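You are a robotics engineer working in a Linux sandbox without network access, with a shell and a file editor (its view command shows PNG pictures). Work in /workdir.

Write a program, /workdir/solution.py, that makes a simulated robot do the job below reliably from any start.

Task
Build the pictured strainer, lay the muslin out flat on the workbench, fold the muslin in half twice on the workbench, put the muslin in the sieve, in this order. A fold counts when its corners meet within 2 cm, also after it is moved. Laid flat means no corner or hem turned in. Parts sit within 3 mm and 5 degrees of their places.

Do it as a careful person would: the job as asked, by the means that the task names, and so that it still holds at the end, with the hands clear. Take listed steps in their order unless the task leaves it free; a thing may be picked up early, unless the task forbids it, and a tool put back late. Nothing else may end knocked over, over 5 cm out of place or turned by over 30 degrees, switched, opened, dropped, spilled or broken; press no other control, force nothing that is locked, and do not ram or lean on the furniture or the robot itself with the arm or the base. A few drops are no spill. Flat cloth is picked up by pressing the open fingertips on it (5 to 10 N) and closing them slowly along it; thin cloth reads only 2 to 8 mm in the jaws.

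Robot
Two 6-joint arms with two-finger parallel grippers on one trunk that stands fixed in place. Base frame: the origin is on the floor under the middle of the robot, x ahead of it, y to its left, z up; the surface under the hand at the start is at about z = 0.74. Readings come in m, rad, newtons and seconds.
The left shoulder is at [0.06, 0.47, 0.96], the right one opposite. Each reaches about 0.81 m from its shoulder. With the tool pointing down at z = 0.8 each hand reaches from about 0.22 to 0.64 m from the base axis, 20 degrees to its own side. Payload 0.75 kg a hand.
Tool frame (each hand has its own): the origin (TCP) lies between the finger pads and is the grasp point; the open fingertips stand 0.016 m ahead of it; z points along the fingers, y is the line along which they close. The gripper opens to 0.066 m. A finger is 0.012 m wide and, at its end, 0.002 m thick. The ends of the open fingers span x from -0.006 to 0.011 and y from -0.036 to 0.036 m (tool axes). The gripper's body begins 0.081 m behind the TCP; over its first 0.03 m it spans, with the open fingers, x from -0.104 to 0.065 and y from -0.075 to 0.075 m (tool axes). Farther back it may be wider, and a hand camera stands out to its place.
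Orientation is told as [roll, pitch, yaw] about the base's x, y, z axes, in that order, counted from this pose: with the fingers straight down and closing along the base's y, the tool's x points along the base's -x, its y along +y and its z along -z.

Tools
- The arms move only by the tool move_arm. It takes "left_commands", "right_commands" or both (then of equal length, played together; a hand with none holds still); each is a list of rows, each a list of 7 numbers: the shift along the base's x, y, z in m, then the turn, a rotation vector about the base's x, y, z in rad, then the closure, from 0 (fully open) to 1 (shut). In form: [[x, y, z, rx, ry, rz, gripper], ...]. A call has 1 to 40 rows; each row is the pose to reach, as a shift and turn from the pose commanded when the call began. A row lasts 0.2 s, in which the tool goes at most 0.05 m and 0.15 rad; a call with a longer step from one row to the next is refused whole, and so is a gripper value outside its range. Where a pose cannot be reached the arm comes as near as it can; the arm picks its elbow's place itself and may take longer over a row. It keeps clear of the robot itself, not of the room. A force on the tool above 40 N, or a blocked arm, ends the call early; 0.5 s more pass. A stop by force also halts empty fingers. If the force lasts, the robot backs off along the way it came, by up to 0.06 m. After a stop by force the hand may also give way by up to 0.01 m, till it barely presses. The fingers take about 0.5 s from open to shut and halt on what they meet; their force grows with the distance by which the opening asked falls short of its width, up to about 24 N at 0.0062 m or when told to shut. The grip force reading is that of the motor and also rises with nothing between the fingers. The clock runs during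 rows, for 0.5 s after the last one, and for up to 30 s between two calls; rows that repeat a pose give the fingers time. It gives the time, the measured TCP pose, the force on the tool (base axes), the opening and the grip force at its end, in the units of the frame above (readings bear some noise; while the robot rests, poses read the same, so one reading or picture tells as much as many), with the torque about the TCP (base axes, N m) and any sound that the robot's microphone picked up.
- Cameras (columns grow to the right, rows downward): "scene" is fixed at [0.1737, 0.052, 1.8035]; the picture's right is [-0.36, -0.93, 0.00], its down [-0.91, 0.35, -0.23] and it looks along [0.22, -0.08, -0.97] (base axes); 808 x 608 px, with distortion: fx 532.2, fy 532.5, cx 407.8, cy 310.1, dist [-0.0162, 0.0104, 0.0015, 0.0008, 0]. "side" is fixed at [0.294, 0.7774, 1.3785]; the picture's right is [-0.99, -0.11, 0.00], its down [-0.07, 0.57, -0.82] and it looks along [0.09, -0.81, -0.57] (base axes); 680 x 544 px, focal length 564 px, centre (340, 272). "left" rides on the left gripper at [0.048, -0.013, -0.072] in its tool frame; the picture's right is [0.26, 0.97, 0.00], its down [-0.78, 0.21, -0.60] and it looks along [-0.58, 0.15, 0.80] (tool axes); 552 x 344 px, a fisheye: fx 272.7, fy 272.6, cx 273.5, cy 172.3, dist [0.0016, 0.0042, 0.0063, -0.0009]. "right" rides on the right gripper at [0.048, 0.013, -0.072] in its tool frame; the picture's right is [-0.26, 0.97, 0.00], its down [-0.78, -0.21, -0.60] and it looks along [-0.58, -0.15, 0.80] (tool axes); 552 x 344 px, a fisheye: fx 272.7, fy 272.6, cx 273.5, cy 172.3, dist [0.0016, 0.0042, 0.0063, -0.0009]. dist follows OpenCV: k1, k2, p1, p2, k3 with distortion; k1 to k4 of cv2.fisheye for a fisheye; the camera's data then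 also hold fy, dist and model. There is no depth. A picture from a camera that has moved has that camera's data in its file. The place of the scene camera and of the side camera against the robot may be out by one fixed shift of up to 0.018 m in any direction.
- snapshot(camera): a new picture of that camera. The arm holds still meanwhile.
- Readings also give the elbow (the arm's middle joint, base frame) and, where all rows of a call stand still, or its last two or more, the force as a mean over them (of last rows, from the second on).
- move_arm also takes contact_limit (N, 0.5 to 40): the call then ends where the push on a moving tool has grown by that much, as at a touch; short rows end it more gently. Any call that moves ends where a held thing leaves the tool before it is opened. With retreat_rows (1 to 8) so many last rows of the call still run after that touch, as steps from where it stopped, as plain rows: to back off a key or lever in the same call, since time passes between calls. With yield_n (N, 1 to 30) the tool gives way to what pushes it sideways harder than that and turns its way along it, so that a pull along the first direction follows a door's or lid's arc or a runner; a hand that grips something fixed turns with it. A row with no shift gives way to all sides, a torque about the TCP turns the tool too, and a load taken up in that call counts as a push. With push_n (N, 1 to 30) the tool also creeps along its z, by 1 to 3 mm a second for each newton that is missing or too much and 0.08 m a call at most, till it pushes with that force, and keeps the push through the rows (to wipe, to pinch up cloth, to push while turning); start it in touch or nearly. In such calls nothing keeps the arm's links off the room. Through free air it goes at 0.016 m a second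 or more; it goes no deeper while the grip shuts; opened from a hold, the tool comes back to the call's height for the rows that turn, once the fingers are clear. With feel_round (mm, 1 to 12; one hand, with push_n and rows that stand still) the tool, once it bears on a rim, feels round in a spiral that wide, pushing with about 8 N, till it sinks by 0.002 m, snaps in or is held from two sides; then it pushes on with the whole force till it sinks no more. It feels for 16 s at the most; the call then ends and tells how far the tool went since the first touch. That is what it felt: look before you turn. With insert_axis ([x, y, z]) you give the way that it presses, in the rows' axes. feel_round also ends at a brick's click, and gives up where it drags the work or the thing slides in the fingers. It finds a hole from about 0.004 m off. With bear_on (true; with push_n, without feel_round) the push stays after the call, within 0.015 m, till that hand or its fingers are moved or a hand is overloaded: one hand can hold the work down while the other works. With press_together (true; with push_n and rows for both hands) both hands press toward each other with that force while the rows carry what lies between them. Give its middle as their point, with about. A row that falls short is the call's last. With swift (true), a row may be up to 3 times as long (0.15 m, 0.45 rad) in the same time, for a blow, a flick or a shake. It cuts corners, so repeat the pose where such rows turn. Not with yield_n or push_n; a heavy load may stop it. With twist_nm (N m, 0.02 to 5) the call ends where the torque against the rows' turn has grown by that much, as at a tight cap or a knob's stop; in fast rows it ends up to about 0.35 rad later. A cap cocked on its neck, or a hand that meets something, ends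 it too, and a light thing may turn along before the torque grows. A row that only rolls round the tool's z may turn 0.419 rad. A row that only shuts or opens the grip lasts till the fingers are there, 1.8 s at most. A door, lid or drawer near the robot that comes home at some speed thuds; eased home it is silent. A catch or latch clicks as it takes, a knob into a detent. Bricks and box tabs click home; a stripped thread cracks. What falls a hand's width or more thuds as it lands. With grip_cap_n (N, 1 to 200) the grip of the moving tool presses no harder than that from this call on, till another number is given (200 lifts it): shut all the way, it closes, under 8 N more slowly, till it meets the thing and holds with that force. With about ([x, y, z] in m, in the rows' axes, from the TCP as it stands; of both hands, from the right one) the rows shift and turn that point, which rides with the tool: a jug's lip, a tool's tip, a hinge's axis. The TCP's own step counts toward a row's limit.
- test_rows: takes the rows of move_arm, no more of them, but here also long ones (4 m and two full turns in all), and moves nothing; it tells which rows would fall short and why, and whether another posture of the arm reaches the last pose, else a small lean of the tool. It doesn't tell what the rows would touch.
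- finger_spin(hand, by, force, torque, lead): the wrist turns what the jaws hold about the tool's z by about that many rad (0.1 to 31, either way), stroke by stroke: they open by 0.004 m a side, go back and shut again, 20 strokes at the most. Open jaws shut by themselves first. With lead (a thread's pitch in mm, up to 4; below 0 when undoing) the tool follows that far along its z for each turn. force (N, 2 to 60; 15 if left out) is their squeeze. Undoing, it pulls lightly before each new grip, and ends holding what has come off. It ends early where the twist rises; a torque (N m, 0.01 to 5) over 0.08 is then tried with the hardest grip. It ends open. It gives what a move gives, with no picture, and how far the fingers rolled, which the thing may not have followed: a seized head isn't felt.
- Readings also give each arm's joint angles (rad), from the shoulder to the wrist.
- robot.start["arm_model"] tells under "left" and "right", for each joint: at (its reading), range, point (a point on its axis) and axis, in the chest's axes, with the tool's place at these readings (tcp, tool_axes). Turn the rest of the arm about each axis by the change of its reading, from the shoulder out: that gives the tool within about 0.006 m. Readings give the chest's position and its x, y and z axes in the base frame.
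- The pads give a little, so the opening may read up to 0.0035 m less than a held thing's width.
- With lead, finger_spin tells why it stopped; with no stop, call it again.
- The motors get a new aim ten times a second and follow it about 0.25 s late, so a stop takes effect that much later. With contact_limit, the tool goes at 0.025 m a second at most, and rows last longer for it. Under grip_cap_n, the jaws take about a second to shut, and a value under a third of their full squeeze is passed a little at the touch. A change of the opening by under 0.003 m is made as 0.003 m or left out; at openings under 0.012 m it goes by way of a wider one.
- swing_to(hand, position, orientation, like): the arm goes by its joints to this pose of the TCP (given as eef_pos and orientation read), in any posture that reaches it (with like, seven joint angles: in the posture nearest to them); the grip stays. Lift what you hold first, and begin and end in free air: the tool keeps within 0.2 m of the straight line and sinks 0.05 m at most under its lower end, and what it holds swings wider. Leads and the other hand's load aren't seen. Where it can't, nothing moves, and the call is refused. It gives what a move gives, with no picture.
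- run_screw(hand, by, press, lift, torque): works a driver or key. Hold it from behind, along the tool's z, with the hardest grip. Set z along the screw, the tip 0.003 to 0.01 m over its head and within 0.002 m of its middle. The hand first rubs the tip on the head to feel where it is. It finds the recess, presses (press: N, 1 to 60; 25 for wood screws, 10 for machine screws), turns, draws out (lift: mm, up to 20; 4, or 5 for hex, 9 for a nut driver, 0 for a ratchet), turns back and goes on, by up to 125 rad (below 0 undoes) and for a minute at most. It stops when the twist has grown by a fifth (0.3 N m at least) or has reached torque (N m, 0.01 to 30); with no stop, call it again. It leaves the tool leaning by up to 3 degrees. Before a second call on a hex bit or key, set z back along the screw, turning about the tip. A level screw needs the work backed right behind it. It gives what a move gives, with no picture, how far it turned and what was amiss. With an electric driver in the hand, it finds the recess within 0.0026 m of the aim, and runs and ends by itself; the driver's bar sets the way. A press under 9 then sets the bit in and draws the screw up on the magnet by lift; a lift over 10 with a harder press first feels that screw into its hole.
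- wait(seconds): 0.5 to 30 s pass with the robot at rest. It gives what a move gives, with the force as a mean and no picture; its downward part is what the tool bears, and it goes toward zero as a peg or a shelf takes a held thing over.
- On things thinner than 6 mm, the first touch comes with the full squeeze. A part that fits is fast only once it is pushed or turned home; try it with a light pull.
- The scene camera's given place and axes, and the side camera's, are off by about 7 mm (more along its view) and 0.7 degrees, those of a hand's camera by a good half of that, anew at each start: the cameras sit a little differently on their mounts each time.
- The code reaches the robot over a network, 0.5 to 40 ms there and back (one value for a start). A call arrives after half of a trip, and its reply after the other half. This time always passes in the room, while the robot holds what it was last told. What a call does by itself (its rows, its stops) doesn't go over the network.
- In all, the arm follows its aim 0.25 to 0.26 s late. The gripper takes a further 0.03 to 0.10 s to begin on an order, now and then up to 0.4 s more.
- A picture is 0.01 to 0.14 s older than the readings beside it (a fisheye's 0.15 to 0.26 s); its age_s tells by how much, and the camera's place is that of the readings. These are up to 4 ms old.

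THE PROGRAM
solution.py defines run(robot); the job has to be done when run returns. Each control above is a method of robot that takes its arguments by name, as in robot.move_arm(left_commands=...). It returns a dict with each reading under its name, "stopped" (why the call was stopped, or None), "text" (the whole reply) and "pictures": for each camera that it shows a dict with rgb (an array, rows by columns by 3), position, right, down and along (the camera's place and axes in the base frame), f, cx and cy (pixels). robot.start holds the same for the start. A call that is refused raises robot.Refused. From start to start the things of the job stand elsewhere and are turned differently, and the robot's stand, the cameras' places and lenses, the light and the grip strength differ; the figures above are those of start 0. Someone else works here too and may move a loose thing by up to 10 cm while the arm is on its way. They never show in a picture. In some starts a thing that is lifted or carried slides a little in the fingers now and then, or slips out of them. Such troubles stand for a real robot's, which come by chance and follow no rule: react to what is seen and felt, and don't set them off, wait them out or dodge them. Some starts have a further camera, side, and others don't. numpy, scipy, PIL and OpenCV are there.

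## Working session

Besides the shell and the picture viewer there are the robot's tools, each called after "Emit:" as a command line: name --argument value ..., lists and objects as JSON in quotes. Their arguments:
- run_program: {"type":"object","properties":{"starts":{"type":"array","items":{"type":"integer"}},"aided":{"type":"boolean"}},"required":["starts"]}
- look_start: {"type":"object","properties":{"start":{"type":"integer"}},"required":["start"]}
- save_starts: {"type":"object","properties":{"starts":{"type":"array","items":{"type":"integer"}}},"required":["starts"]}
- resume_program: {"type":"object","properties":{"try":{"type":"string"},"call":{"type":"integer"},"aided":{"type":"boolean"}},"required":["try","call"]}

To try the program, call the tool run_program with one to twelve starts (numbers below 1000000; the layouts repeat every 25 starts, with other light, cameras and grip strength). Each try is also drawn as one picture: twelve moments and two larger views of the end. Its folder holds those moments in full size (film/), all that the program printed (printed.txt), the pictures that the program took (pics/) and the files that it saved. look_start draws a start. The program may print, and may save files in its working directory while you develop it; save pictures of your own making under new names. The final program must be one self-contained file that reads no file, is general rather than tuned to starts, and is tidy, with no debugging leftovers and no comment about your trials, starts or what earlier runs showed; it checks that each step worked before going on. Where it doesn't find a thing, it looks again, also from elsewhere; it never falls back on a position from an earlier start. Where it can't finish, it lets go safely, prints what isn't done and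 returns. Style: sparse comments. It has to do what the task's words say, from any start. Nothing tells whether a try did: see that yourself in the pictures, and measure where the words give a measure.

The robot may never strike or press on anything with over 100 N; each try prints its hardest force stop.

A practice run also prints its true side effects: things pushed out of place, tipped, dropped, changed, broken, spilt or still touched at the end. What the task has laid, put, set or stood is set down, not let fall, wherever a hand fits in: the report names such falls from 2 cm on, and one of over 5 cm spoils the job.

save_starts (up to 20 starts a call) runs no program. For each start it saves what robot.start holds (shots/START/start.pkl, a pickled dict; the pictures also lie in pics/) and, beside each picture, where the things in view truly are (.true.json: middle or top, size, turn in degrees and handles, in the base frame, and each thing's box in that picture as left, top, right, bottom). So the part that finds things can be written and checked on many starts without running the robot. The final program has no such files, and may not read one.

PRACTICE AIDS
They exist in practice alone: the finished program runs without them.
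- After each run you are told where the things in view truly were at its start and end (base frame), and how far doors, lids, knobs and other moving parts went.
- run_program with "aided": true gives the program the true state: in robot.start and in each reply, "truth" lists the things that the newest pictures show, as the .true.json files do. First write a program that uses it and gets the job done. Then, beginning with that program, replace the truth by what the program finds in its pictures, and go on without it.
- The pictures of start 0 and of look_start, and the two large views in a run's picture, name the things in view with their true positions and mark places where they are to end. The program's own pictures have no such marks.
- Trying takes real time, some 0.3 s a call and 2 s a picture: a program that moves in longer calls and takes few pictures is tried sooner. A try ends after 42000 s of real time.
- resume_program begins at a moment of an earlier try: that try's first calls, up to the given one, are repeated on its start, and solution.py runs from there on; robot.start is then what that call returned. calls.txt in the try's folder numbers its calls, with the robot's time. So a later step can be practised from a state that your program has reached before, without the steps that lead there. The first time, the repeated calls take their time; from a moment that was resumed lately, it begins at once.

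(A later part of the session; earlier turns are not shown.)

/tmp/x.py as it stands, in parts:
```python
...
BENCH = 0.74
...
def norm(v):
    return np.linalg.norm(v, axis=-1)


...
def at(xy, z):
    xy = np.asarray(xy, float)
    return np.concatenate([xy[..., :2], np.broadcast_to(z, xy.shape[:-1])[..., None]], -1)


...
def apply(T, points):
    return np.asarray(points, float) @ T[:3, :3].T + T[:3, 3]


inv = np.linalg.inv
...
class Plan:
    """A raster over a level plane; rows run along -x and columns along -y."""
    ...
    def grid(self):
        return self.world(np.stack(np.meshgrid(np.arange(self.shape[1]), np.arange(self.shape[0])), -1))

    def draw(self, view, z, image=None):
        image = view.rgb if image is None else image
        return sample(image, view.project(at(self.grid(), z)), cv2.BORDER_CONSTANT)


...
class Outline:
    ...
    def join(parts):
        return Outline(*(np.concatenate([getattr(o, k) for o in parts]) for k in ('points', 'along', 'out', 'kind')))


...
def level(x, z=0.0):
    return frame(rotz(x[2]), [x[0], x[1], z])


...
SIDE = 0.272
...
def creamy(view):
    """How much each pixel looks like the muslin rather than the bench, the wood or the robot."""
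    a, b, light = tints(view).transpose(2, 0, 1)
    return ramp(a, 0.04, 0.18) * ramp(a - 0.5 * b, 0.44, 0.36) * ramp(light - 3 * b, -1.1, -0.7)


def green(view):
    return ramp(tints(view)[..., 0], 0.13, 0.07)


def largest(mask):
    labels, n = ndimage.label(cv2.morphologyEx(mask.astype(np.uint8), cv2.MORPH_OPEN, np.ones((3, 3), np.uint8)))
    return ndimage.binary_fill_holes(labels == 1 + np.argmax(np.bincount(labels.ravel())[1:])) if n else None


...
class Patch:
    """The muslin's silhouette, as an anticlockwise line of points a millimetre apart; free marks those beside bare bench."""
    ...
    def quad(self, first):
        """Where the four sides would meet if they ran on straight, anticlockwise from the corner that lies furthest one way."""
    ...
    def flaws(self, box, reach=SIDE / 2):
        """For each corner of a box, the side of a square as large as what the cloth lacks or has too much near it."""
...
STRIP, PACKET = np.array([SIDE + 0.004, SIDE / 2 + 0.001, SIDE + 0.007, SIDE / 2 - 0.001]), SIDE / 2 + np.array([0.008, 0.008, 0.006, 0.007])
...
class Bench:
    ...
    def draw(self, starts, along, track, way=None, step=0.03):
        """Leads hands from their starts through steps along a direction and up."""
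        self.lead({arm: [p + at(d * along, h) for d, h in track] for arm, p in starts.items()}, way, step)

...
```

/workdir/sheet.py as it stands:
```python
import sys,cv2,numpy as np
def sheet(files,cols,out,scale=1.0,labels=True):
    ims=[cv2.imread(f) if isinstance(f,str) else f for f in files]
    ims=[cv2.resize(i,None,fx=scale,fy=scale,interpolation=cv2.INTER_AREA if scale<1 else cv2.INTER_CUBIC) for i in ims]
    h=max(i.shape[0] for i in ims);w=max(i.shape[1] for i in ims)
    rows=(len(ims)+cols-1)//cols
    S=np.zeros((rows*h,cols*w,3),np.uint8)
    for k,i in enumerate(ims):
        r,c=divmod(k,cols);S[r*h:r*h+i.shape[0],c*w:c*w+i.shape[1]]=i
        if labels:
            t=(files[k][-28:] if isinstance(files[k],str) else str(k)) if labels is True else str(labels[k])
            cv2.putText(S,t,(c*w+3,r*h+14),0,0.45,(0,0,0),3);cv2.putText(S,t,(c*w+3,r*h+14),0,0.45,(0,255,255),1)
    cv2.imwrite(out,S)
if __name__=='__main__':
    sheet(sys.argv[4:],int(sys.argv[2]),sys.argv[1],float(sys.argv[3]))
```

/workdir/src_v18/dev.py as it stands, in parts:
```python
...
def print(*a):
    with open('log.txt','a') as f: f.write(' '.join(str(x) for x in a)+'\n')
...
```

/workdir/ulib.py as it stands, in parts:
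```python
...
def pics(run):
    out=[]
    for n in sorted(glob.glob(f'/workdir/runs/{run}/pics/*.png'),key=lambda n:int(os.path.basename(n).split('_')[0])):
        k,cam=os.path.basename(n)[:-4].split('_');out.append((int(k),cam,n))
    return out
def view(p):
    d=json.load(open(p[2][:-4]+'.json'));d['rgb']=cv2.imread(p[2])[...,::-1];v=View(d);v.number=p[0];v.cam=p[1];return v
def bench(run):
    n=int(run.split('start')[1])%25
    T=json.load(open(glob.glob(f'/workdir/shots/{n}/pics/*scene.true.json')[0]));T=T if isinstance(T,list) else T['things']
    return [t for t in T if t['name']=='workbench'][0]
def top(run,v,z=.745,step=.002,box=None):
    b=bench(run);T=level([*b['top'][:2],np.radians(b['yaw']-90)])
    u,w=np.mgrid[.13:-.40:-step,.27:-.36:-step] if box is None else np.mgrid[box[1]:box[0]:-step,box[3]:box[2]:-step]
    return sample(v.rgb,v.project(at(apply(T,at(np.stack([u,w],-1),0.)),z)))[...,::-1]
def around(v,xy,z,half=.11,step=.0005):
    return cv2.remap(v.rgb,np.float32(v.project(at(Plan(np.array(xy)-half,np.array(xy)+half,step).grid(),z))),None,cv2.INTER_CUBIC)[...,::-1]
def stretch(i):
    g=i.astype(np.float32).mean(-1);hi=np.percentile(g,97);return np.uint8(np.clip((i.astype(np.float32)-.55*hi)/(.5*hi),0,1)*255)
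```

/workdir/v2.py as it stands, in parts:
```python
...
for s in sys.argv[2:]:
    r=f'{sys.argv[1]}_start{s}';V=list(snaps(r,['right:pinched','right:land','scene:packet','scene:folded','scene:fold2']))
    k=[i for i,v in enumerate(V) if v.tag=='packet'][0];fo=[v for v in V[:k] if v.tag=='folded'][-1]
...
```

View /workdir/v/a.png

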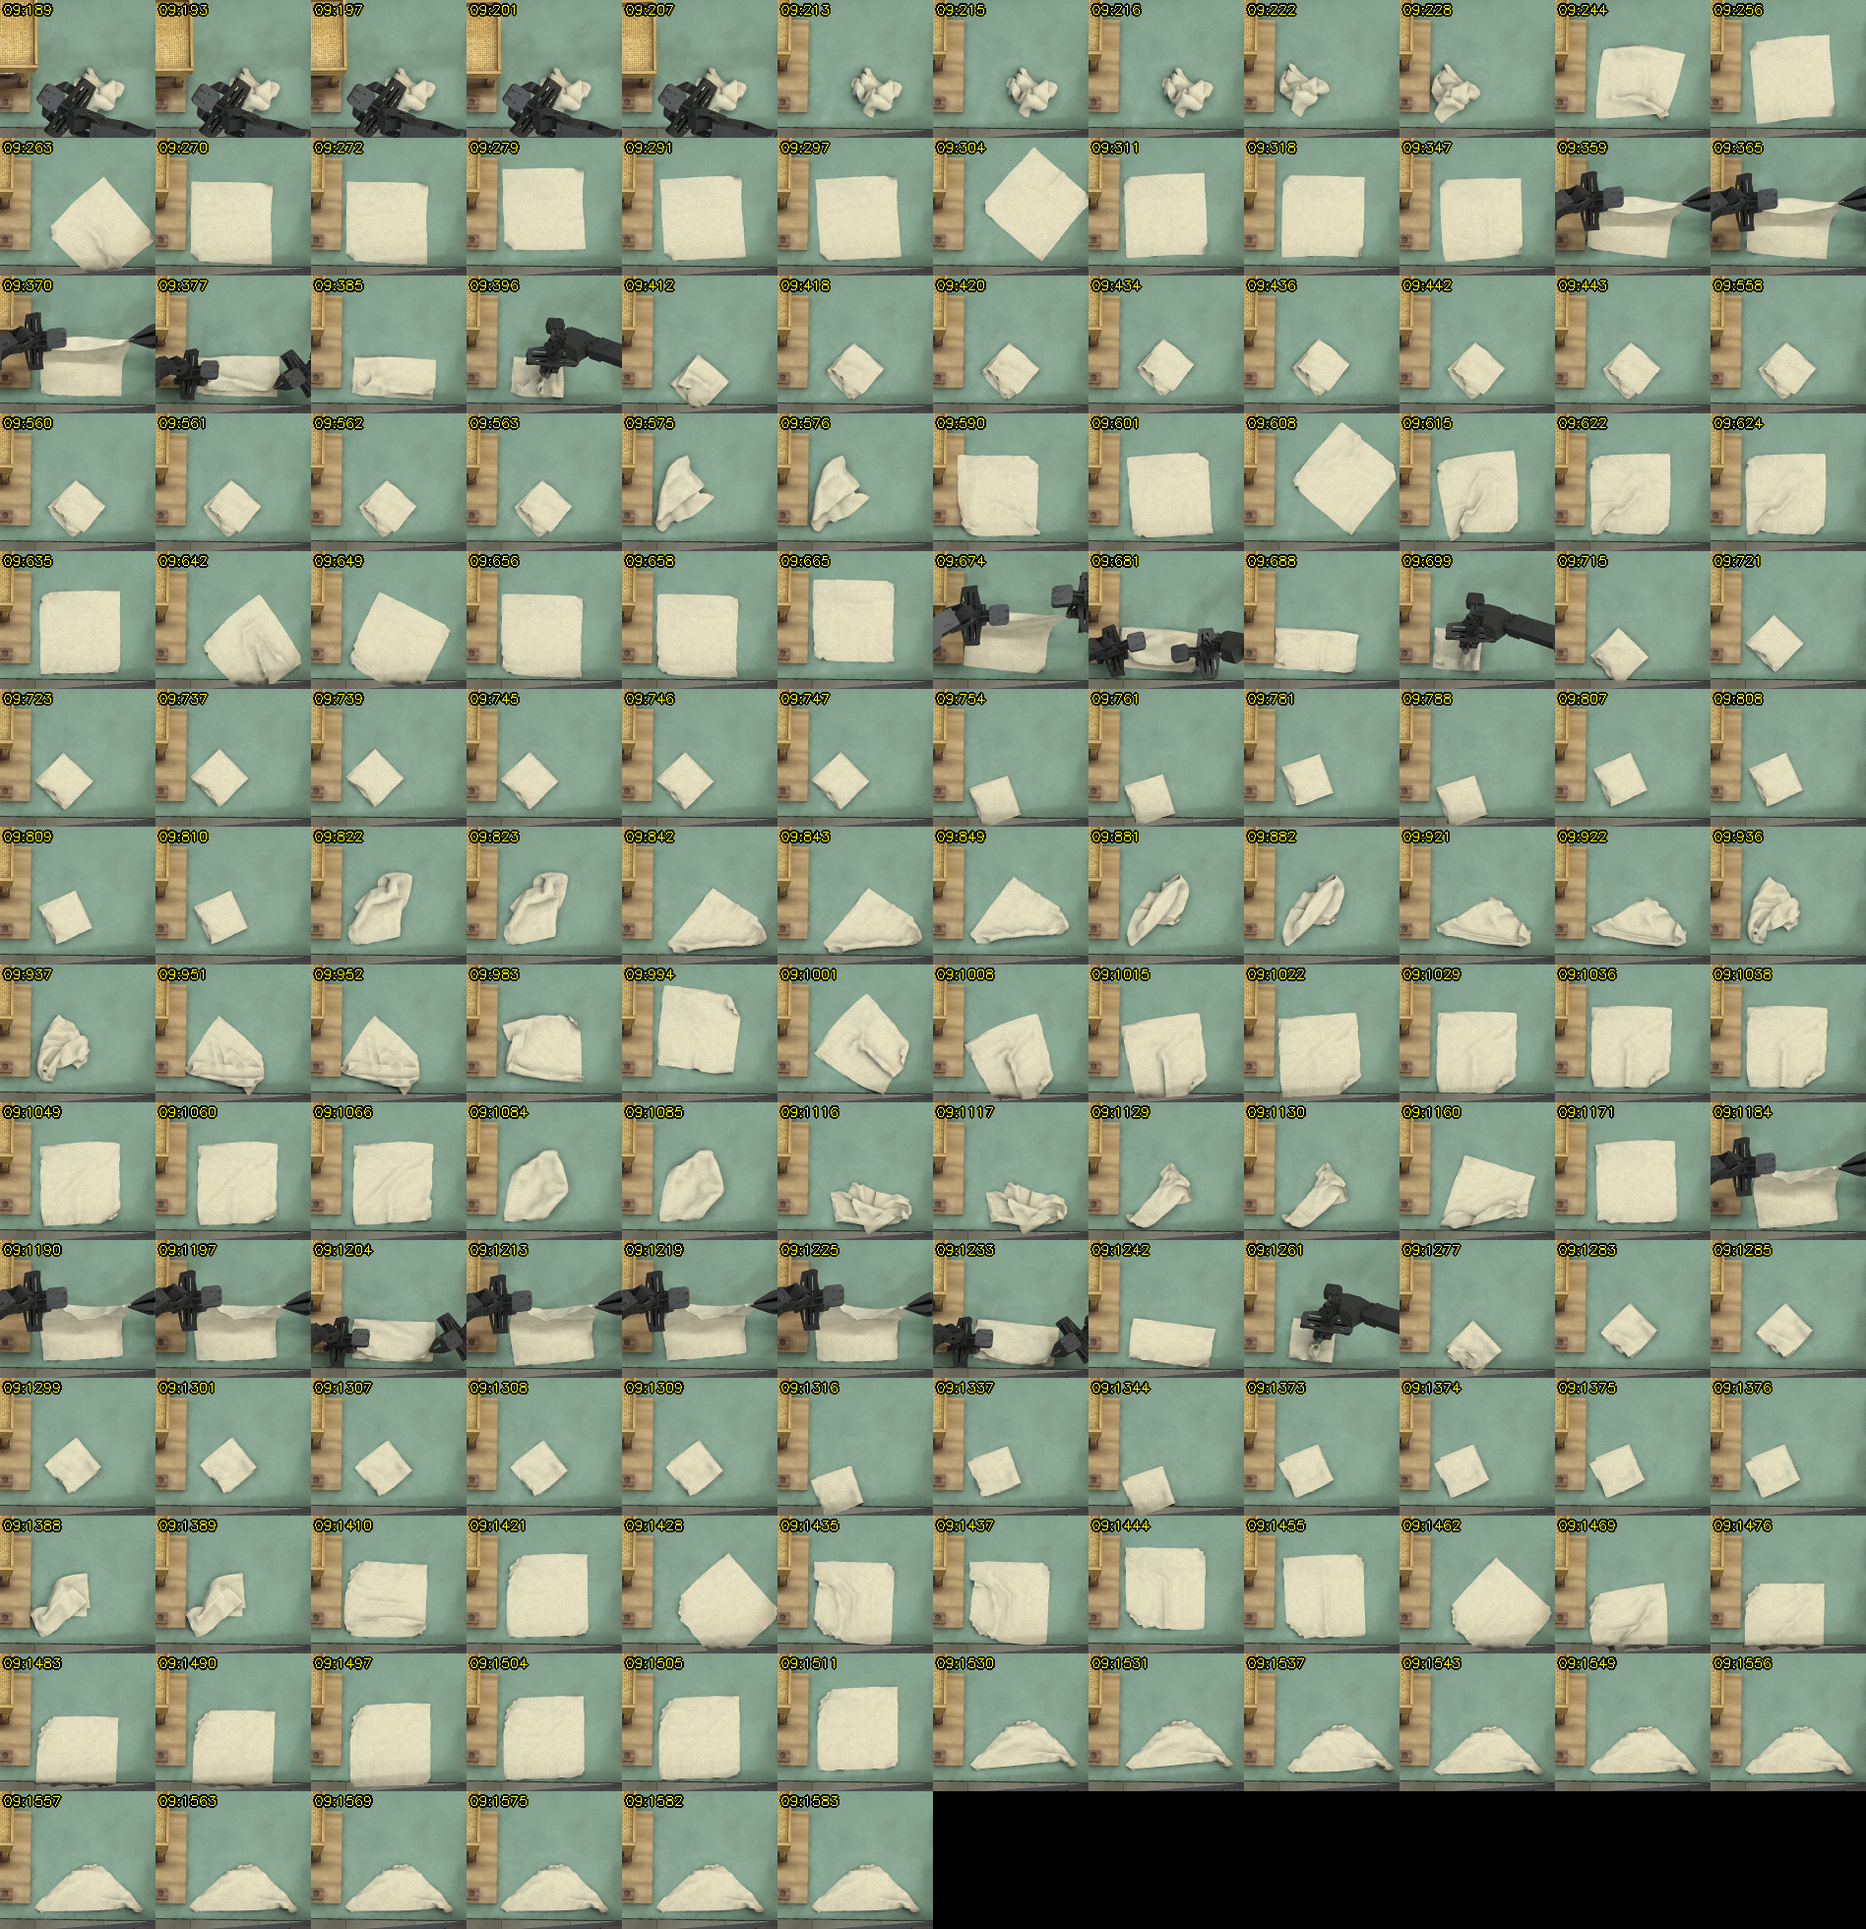

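```bash
cd /workdir; cat > useq.py <<'EOF'
from ulib import *
ims=[];L=[]
for r in sys.argv[2:]:
    r=f'{sys.argv[1]}_start{r}';last=None
    for p in pics(r):
        if p[1]=='scene' and p[0]>185:
            i=top(r,view(p),.745,.004,(-.38,.08,-.27,.25))
            if last is None or (np.abs(cv2.blur(i,(3,3)).astype(int)-cv2.blur(last,(3,3))).max(-1)>40).sum()>30: ims.append(i);L.append(f'{r[-2:]}:{p[0]}')
            last=i
print(len(ims));sheet(ims,15,'v/a.png',1,L)
EOF
python3 useq.py 087 202 203
```

```text
183
```

View /workdir/v/a.png

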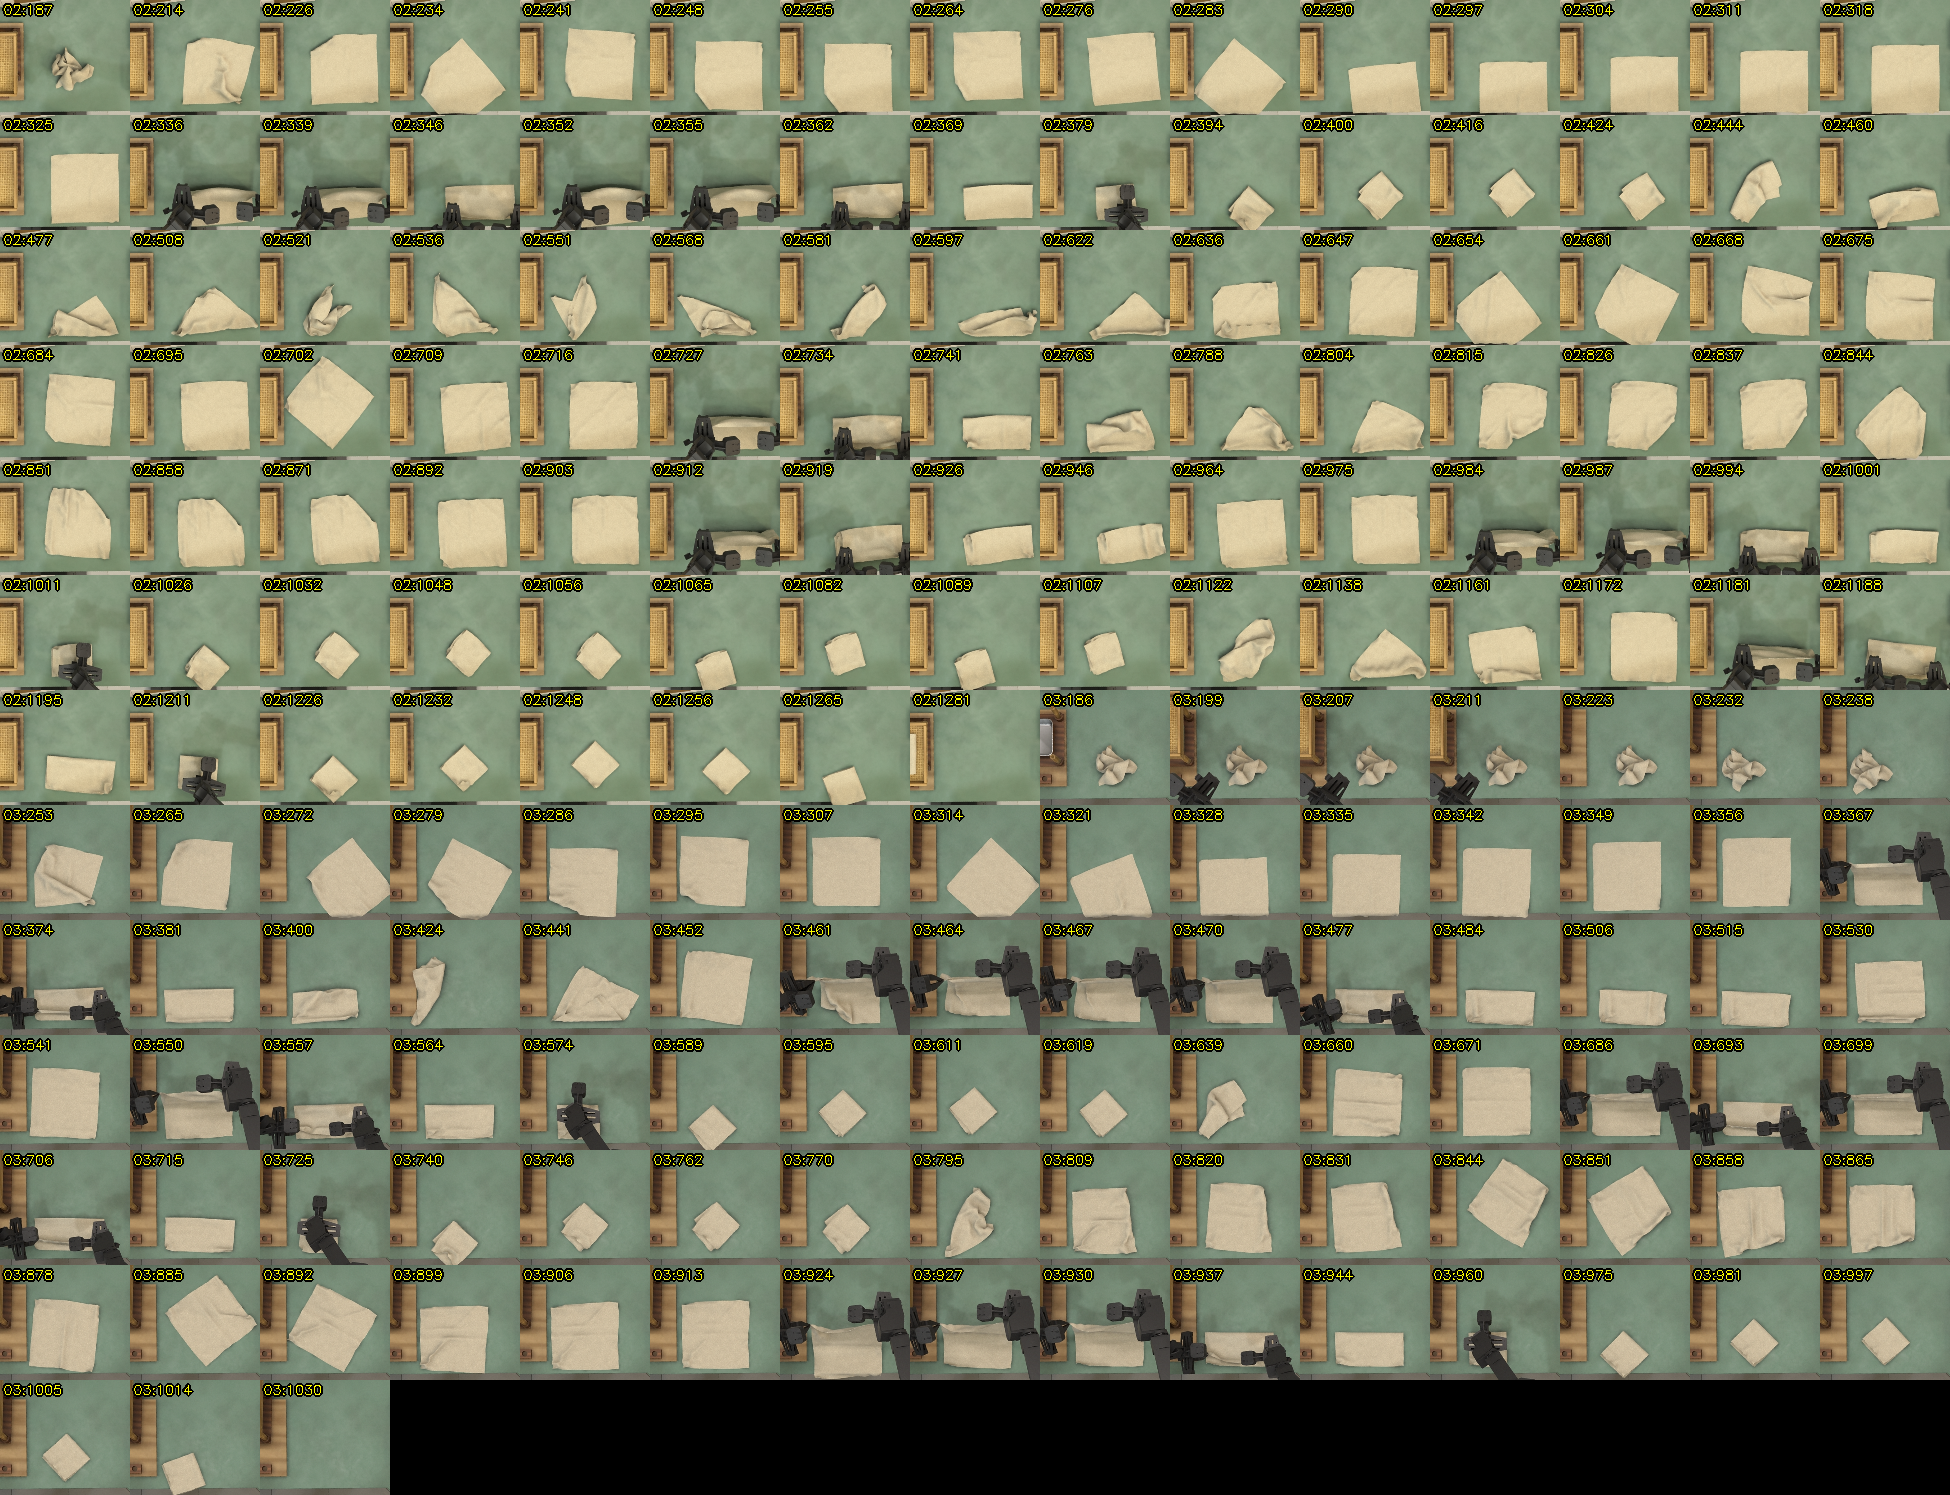

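```bash
cd /workdir; sed -n '/^class Patch/,$p' src/cloth.py
```

```text
class Patch:
    """The muslin's silhouette, as an anticlockwise line of points a millimetre apart; free marks those beside bare bench."""

    def __init__(self, plan, mask, bare):
        self.plan, self.mask, self.bare, self.area = plan, np.float32(mask), np.float32(bare * ~mask), mask.sum() * plan.step ** 2
        self.middle = plan.world(np.argwhere(mask).mean(0)[::-1])
        rim = max(cv2.findContours(mask.astype(np.uint8), cv2.RETR_EXTERNAL, cv2.CHAIN_APPROX_NONE)[0], key=len)[:, 0]
        rim = ndimage.gaussian_filter1d(plan.world(rim), 1.5, axis=0, mode='wrap')
        rim = rim if cross(rim, np.roll(rim, -1, 0)).sum() > 0 else rim[::-1]
        rim = np.vstack([rim, rim[:1]])
        run = np.r_[0, np.cumsum(norm(np.diff(rim, axis=0)))]
        self.rim = np.stack([np.interp(np.arange(0, run[-1], 0.001), run, rim[:, k]) for k in (0, 1)], -1)
        self.along = unit(np.roll(self.rim, -4, 0) - np.roll(self.rim, 4, 0))
        outside = self.rim + 5 * plan.step * self.along[:, ::-1] * [1, -1]
        self.free = sample(self.bare, plan.cell(outside)[None], cv2.BORDER_CONSTANT)[0] > 0.5

    def corners(self, n=15, least=0.5):
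        back, ahead = np.roll(self.rim, n, 0) - self.rim, np.roll(self.rim, -n, 0) - self.rim
        turn = np.arctan2(cross(-back, ahead), np.sum(-back * ahead, -1))
        peaks = np.flatnonzero((turn == ndimage.maximum_filter1d(turn, 2 * n - 5, mode='wrap')) & (turn > least))
        return [Corner(self.rim[i], unit(unit(back[i]) + unit(ahead[i])), turn[i]) for i in peaks]

    def edge(self, a, b, reach, trim=0.15):
        """The points of the outline that run along the middle of a line."""
        way = unit(b - a)
        share = (self.rim - a) @ way / norm(b - a)
        return self.rim[self.free & (np.abs(share - 0.5) < 0.5 - trim) & (np.abs(cross(way, self.rim - a)) < reach) & (self.along @ way > 0.8)]

    def quad(self, first):
        """Where the four sides would meet if they ran on straight, anticlockwise from the corner that lies furthest one way."""
        box = cv2.boxPoints(cv2.minAreaRect(np.float32(self.rim * 1000))).astype(float) / 1000
        box = box if cross(box[1] - box[0], box[2] - box[1]) > 0 else box[::-1]
        box, lines = np.roll(box, -np.argmax(box @ first), 0), []
        for a, b in zip(box, np.roll(box, -1, 0)):
            points = self.edge(a, b, 0.05)
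            lines.append(line_through(points if len(points) > 30 else np.array([a, b])))
        return np.array([meeting(lines[k], lines[k - 1]) for k in range(4)])

    def square(self, first):
        """The square that the cloth would fill if it lay flat, anticlockwise from the corner that lies furthest one way."""
        rim, out = self.rim[::3], self.along[::3, ::-1] * [1, -1]

        def place(axis):
            s = rim @ axis
            ends = s.min() + SIDE / 2, s.max() - SIDE / 2
            middles = np.arange(min(ends) - 0.02, max(ends) + 0.02, 0.002)
            beyond = np.abs(s - middles[:, None]) - SIDE / 2
            score = np.sum((np.abs(out @ axis) > 0.97) * (1 - 0.2 * out @ first) * np.exp(-(beyond / 0.004) ** 2) - (beyond > 0.007), 1)
            return score.max(), middles[np.argmax(score)] * axis

        angles = np.radians(np.arange(180))
        scores, middles = zip(*map(place, toward(angles).T))
        k = np.argmax(np.add(scores[:90], scores[90:]))
        middle, axes = middles[k] + middles[k + 90], SIDE / 2 * toward(angles[[k, k + 90]]).T

        def shape(x):
            return np.array([[1 + x[3], x[5] + x[2]], [x[5] - x[2], 1 + x[4]]]) @ axes

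        def beyond(x):
            return (np.abs((rim - middle - x[:2]) @ inv(shape(x))).max(1) - 1) * SIDE / 2

        x, _ = solve(beyond, np.zeros(6), [0.01, 0.01, 0.05, 0.01, 0.01, 0.006], np.full(len(rim), 8e3), 0.005)
        box = middle + x[:2] + np.array([[1, 1], [-1, 1], [-1, -1], [1, -1]]) @ shape(x)
        return np.roll(box, -np.argmax(box @ first), 0)

    def align(self, box, reach, turn=1e-4, sides=(0, 1, 2, 3)):
        """A box moved so that some of its sides lie on the outline."""
        rows, misses, middle = [np.zeros(3)], [0.0], box.mean(0)
        for k in sides:
            points, normal = self.edge(box[k], box[k - 3], reach, 0.07), turned(unit(box[k - 3] - box[k]), np.pi / 2)
            rows += [[*normal, cross(p - middle, normal)] for p in points]
            misses += list((points - box[k]) @ normal)
        x, rows = np.zeros(3), np.array(rows)
        for scale in (reach, 0.005):
            x, _ = solve(lambda x: rows @ x - misses, x, [reach / 2, reach / 2, turn], np.full(len(rows), 2e4), scale)
        return middle + x[:2] + turned(box - middle, x[2])

    def flaws(self, box, reach=SIDE / 2):
        """For each corner of a box, the side of a square as large as what the cloth lacks or has too much near it."""
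        cells = np.stack(np.meshgrid(*[np.arange(-0.02, reach, 0.001)] * 2), -1)
        depth, out = cells.min(-1), []
        for k, p in enumerate(box):
            sides = box[[k - 1, k - 3]] - p
            filled, bare = (sample(layer, self.plan.cell(p + cells @ unit(sides))) for layer in (self.mask, self.bare))
            wrong = bare * (depth > 0.003 + 0.02 * cells.max(-1)) + filled * (depth < -0.005)
            out.append(0.001 * np.sqrt(np.sum(wrong * np.all(cells < norm(sides) / 2, -1))))
        return np.array(out)

    def tip(self, p, inward, pull=0.7):
        """The outermost point of the outline, pulled toward a line through p."""
        return Corner(self.rim[np.argmin((self.rim - p) @ inward + pull * np.abs(cross(inward, self.rim - p)))], inward)

    def tips(self, quad):
        return [self.tip(p, unit(unit(quad[k - 1] - p) + unit(quad[k - 3] - p))) for k, p in enumerate(quad)]

    def bluntness(self, corner):
        """How far a corner stays short of where the hems on either side of it would meet."""
        around = np.roll(self.rim, -np.argmin(norm(self.rim - corner.p)), 0)
        return (corner.p - meeting(line_through(around[18:50]), line_through(around[-50:-18]))) @ corner.inward

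    def confirm(self, corner, reach, pull=0.7):
        """A corner from another picture, as this one has it if it shows it well."""
        seen = self.tip(corner.p, corner.inward, pull)
        around = np.argmin(norm(self.rim - seen.p)) + np.arange(-5, 6)
        clear = norm(seen.p - corner.p) < reach and self.free[around % len(self.free)].mean() > 0.7
        return Corner(seen.p, corner.inward, corner.turn, corner.slant) if clear else corner
```

```bash
cd /workdir; cat >> ulib.py <<'EOF'
def mm(x): return np.round(np.asarray(x)*1000).astype(int)
def patch_of(run,v,h=.005):
    b=bench(run);T=level([*b['top'][:2],np.radians(b['yaw']-90)])
    plan=Plan(T[:2,3]+[-.42,-.36],T[:2,3]+[.16,.3],.001);u,w=apply(inv(T),at(plan.grid(),0.))[...,:2].transpose(2,0,1)
    zone=(u>-.335)&(u<.07)&(w<.21)&(w>-.27)
    mask=largest((plan.draw(v,BENCH+h,np.float32(creamy(v)))>.5)&zone)
    if mask is None or mask.sum()<2000: return None,T
    return Patch(plan,mask,np.maximum(plan.draw(v,BENCH+h,green(v)),~zone)),T
EOF
cat > ugate.py <<'EOF'
from ulib import *
A=[];B=[]
for s in sys.argv[2:]:
    r=f'{sys.argv[1]}_start{s}';P=[p for p in pics(r) if p[0]>185];out=[];stage=0
    for i,p in enumerate(P):
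        if p[1]!='scene': continue
        cams=''.join(q[1][0] for q in P[i-5:i])
        strip=cams=='lrslr' and P[i-3][0]==P[i-4][0]+1 and p[0]-P[i-1][0]<=6
        packet=stage==1 and i>=2 and cams[-2:]=='ss' and P[i-1][0]==P[i-2][0]+1 and P[i-2][0]-P[i-3][0]>3
        if not(strip or packet): continue
        v=view(p);q,T=patch_of(r,v)
        if q is None: continue
        a,l=T[:2,0],T[:2,1];share=q.area/SIDE**2
        if strip and (not .4<share<.6 or (~q.free).sum()>60): continue
        if packet and share>.36: stage=0;continue
        box=q.quad(l-a if strip else .3*l-a);mis=norm(np.roll(box,-1,0)-box)-(STRIP if strip else PACKET);fl=q.flaws(box)
        f=np.r_[np.abs(mis)-.002,fl-.009,fl[0]-.7*fl[1]] if strip else np.r_[np.abs(mis),fl+.001]
        stage=int(strip);out.append(f"{chr(10)+'  S' if strip else ' P'}{p[0]} {mm(mis)}{mm(fl)}{' REJ' if f.max()>.0075 else ''}".replace('  ',' '))
        (A if strip else B).append((stretch(around(v,q.middle,.745,.15 if strip else .105,.0007)),f"{s}:{p[0]} {f.max()*1000:.1f}"))
    print(s,*out)
sheet([a[0][90:-90] for a in A],4,'v/a.png',1,[a[1] for a in A]);sheet([a[0] for a in B],6,'v/b.png',1,[a[1] for a in B])
EOF
python3 ugate.py 087 200 201 202 203 204 205 206 207 208 209 210 211
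```

```text
200 
 S315 [ -3 -1  0 -14][ 0 13 0 0] REJ 
 S386 [ -3 -3 -2 -10][0 2 1 0] REJ 
 S453 [ -4 -10 -2 -8][2 2 0 0] REJ 
 S514 [-2 -7 -3 -2][2 2 0 0]  P637 [ -1 -12 -9  7][8 0 5 0] REJ 
 S700 [-6 -2 1 3][1 0 3 0]  P772 [-4 -5 -3 -4][0 0 0 0]
201 
 S345 [-7 -8 -3 0][1 6 0 0]  P425 [-6 -8 -5 -3][0 0 7 0] REJ 
 S581 [-4 -3 -5 2][6 5 0 0]  P638 [ 0 -6 -7 -5][1 0 0 0]
202 
 S369 [-3 -1 -1 -2][0 0 2 1]  P427 [ 1 -8 3 8][10 0 0 14] REJ 
 S741 [-7 3 -3 -7][18 0 5 0] REJ 
 S926 [-7 -4 -1 1][11 0 2 14] REJ 
 S1001 [-12 -11  0  4][ 7 0 0 17] REJ  P1058 [-3 3 0 -1][ 6 0 10 7] REJ 
 S1195 [-8 1 -5 1][0 8 0 0]  P1258 [-5 -5 -5 -4][0 0 0 0]
203 
 S381 [-3 -6 0 1][6 0 0 0] 
 S484 [-5 -3 -2 0][6 0 0 0] 
 S564 [-7 -1 1 2][0 1 0 0]  P622 [ 8 -7 -6 -1][6 0 0 0] REJ 
 S715 [-2 -4 -1 4][5 4 0 1]  P772 [13 -5 7 18][12 0 0 22] REJ 
 S944 [-4 0 -3 1][9 1 0 0] REJ  P1007 [-5 -4 -2 -1][0 0 0 2]
204 
 S298 [-3 -3 -4 2][0 1 2 8]  P357 [-3 -3 -5 1][0 0 0 0]
205 
 S243 [ 5 -3 1 12][10 2 0 0] REJ 
 S296 [-3 5 2 -5][0 2 0 7]  P390 [-2 -3 1 -2][0 0 0 0]
206 
 S356 [-5 3 -2 -6][0 0 0 0]  P424 [-3 -6 -3 -8][0 0 0 0] REJ
207 
 S398 [ -8  7 -2 -11][ 0 12 6 3] REJ 
 S442 [-5 1 0 -8][0 9 0 0]  P518 [-5 -5 -2 -5][0 0 0 0]
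208 
 S274 [10 6 8 -2][0 1 0 4] REJ  P354 [-1 0 2 2][1 0 3 0]
209 
 S385 [ 1 3 -2 -5][2 7 1 2]  P558 [12 -9 1 8][19 0 0 2] REJ 
 S1242 [ -3 -10  2  7][6 8 0 0] REJ  P1309 [-9 -8 7 -3][2 0 0 2] REJ
210
211 
 S331 [-5 -5 2 -9][3 0 0 0]  P450 [ 9 -15 -2 -3][11 0 2 1] REJ 
 S570 [ 0 -3 0 5][2 2 0 0]  P641 [ 0 -4 -4 3][1 0 0 2]
```

View /workdir/v/b.png

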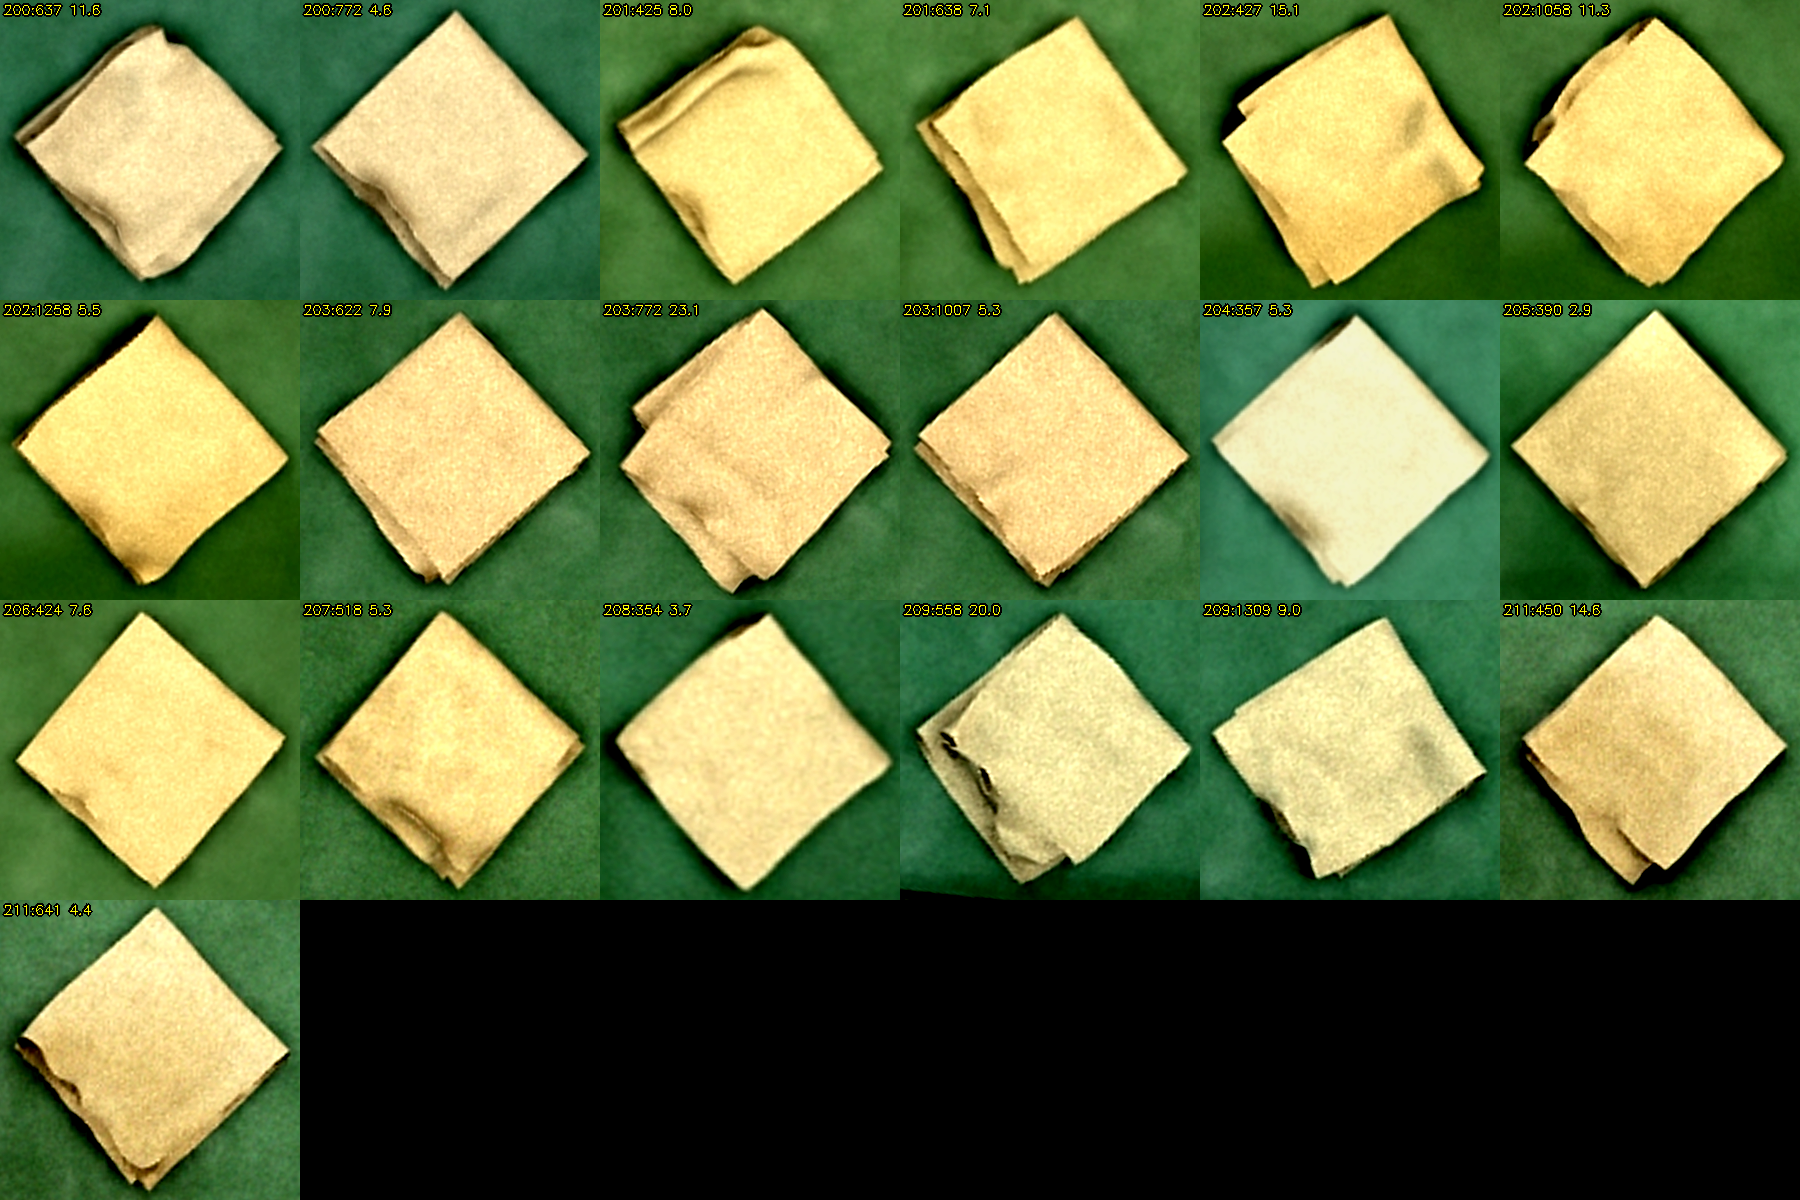

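```bash
cd /workdir; for f in runs/08[3-6]_start*/log.txt; do grep -E "^RAW1|pinch B|^  left behind|^RAW2|^FOLD2" $f | tr -s ' ' | awk -v f=${f:14:3} '/^RAW1/{if(s!="")printf "%s:%s; ",f,s; s=""; on=1} /pinch B/{s=s" "substr($3,2)} /left behind/{if(on&&$3>0.15)s=s"(lb)"} /^RAW2/{on=0} /^FOLD2/{s=s" g"$(NF-3)} END{if(s!="")printf "%s:%s; ",f,s}'; done; echo; for f in runs/08[0-6]_start*/log.txt; do s=${f:14}; s=${s%/*}; grep -E "^  stance|^  scooped|^  jutted|^  low" $f | tr -s ' ' | sed 's/\[ /[/g' | awk -v f=$((s%25)) -v r=${f:5:3}:$s '/stance/{st=$2" "$3" "$4" "$5} /jutted/{j=$0; sub(/.*true/,"",j); sub(/\].*/,"",j)} /scooped/{print f,r,st,"j"j,"sc"$2}'; done | sort -n | awk '$3!="0.003" || $5<0.75' | cut -c1-80
```

```text
127: 3.0 g12; 130: 3.4; 132: 1.9 g29; 133: 3.0 g16; 135: 2.0; 136: 8.0(lb); 139: 5.3 g29; 142: 2.1 g19; 143: 9.2(lb); 146: 1.9 g14; 148: 3.6 g10; 150: 2.0 g14; 151: 2.4; 151: 4.6 g9; 153: 8.5 2.4 g14; 153: 3.1 g11; 154: 2.4 g27; 156: 1.9; 156: 5.0 g18; 159: 2.0; 163: 3.1 g9; 163: 3.2 g15; 165: 2.0 g25; 165: 2.5 g10; 166: 2.2 g6; 169: 8.5 7.6 2.1; 172: 2.3 g20; 174: 7.4 6.7 2.2; 174: 1.9 g10; 180: 1.9 g11; 182: 2.4 g10; 183: 4.5 g17; 185: 2.2 g14; 186: 7.4 7.0 2.3 g29; 187: 2.9 g15; 189: 7.5 2.1 g64; 192: 2.0 g24; 192: 2.3 g37; 193: 2.0 g19; 195: 5.0 g11; 198: 2.2 g21; 175: 2.9 g5; 176: 4.2 g7; 178: 2.0 g34; 178: 2.0 g28; 178: 2.0 g41; 179: 2.9 g5; 179: 2.2 g22; 181: 3.0 g9; 184: 2.3 g17; 184: 3.5 g22; 188: 4.8 g9; 190: 4.3 g12; 191: 4.5 g10; 194: 3.6 g17; 194: 3.1 g18; 197: 2.5 g9; 199: 9.1 2.3 g21; 199: 1.9 g14; 
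0 084:150 0.003 [0.2 0.52 0.16] j [10 1 sc4.1
0 086:175 0.003 [0.2 0.52 0.16] j [19 6 sc2.9
5 085:180 0.003 [0.4 0.59 0.24] j [10 -5 sc3.7
7 083:132 0.003 [0.5 0.73 0.08] j [20 3 sc3.6
7 083:132 0.003 [0.5 0.73 0.08] j [22 6 sc2.4
7 083:132 0.003 [0.5 0.73 0.08] j [25 8 sc2.4
7 083:132 0.003 [0.5 0.73 0.08] j [28 11 sc2.2
7 085:182 0.003 [0.5 0.73 0.08] j [11 4 sc2.8
8 083:133 0.003 [0.5 0.66 0.16] j [15 5 sc2.5
8 085:183 0.003 [0.5 0.66 0.08] j [15 -1 sc2.7
9 086:184 -0.002 [0.1 0.59 0.08] j [30 -4 sc1.8
10 085:185 -0.002 [0.4 0.52 0.16] j [9 2 sc2.9
12 085:187 0.003 [0.5 0.59 0.16] j [15 0 sc3.1
13 084:163 0.003 [0.3 0.59 0.16] j [11 -1 sc2.7
13 084:163 0.003 [0.3 0.59 0.16] j [21 -3 sc2.9
13 086:188 0.003 [0.2 0.59 0.08] j [21 -10 sc2.5
20 085:195 0.003 [0.5 0.66 0.16] j [7 -8 sc2.8
21 083:146 -0.007 [0.4 0.52 0.08] j [9 -12 sc3.2
22 086:197 0.003 [0.4 0.59 0.24] j [14 -7 sc2.7
24 084:174 0.003 [0.4 0.66 0.16] j [19 5 sc1.9
24 086:199 0.003 [0.4 0.66 0.16] j [8 -2 sc3.4
```

```bash
cd /workdir; python3 -c "
from ulib import *
ims=[];L=[]
r='087_start209'
for p in pics(r):
    if p[1]=='left' and (750<p[0]<810 or 1310<p[0]<1375): ims.append(view(p).rgb[...,::-1]);L.append('209:%d'%p[0])
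r='087_start203'
for p in pics(r):
    if p[1]=='right' and (381<p[0]<400): ims.append(view(p).rgb[...,::-1]);L.append('203:%d'%p[0])
sheet(ims,3,'v/a.png',1,L)"
```

```text
(no output)
```

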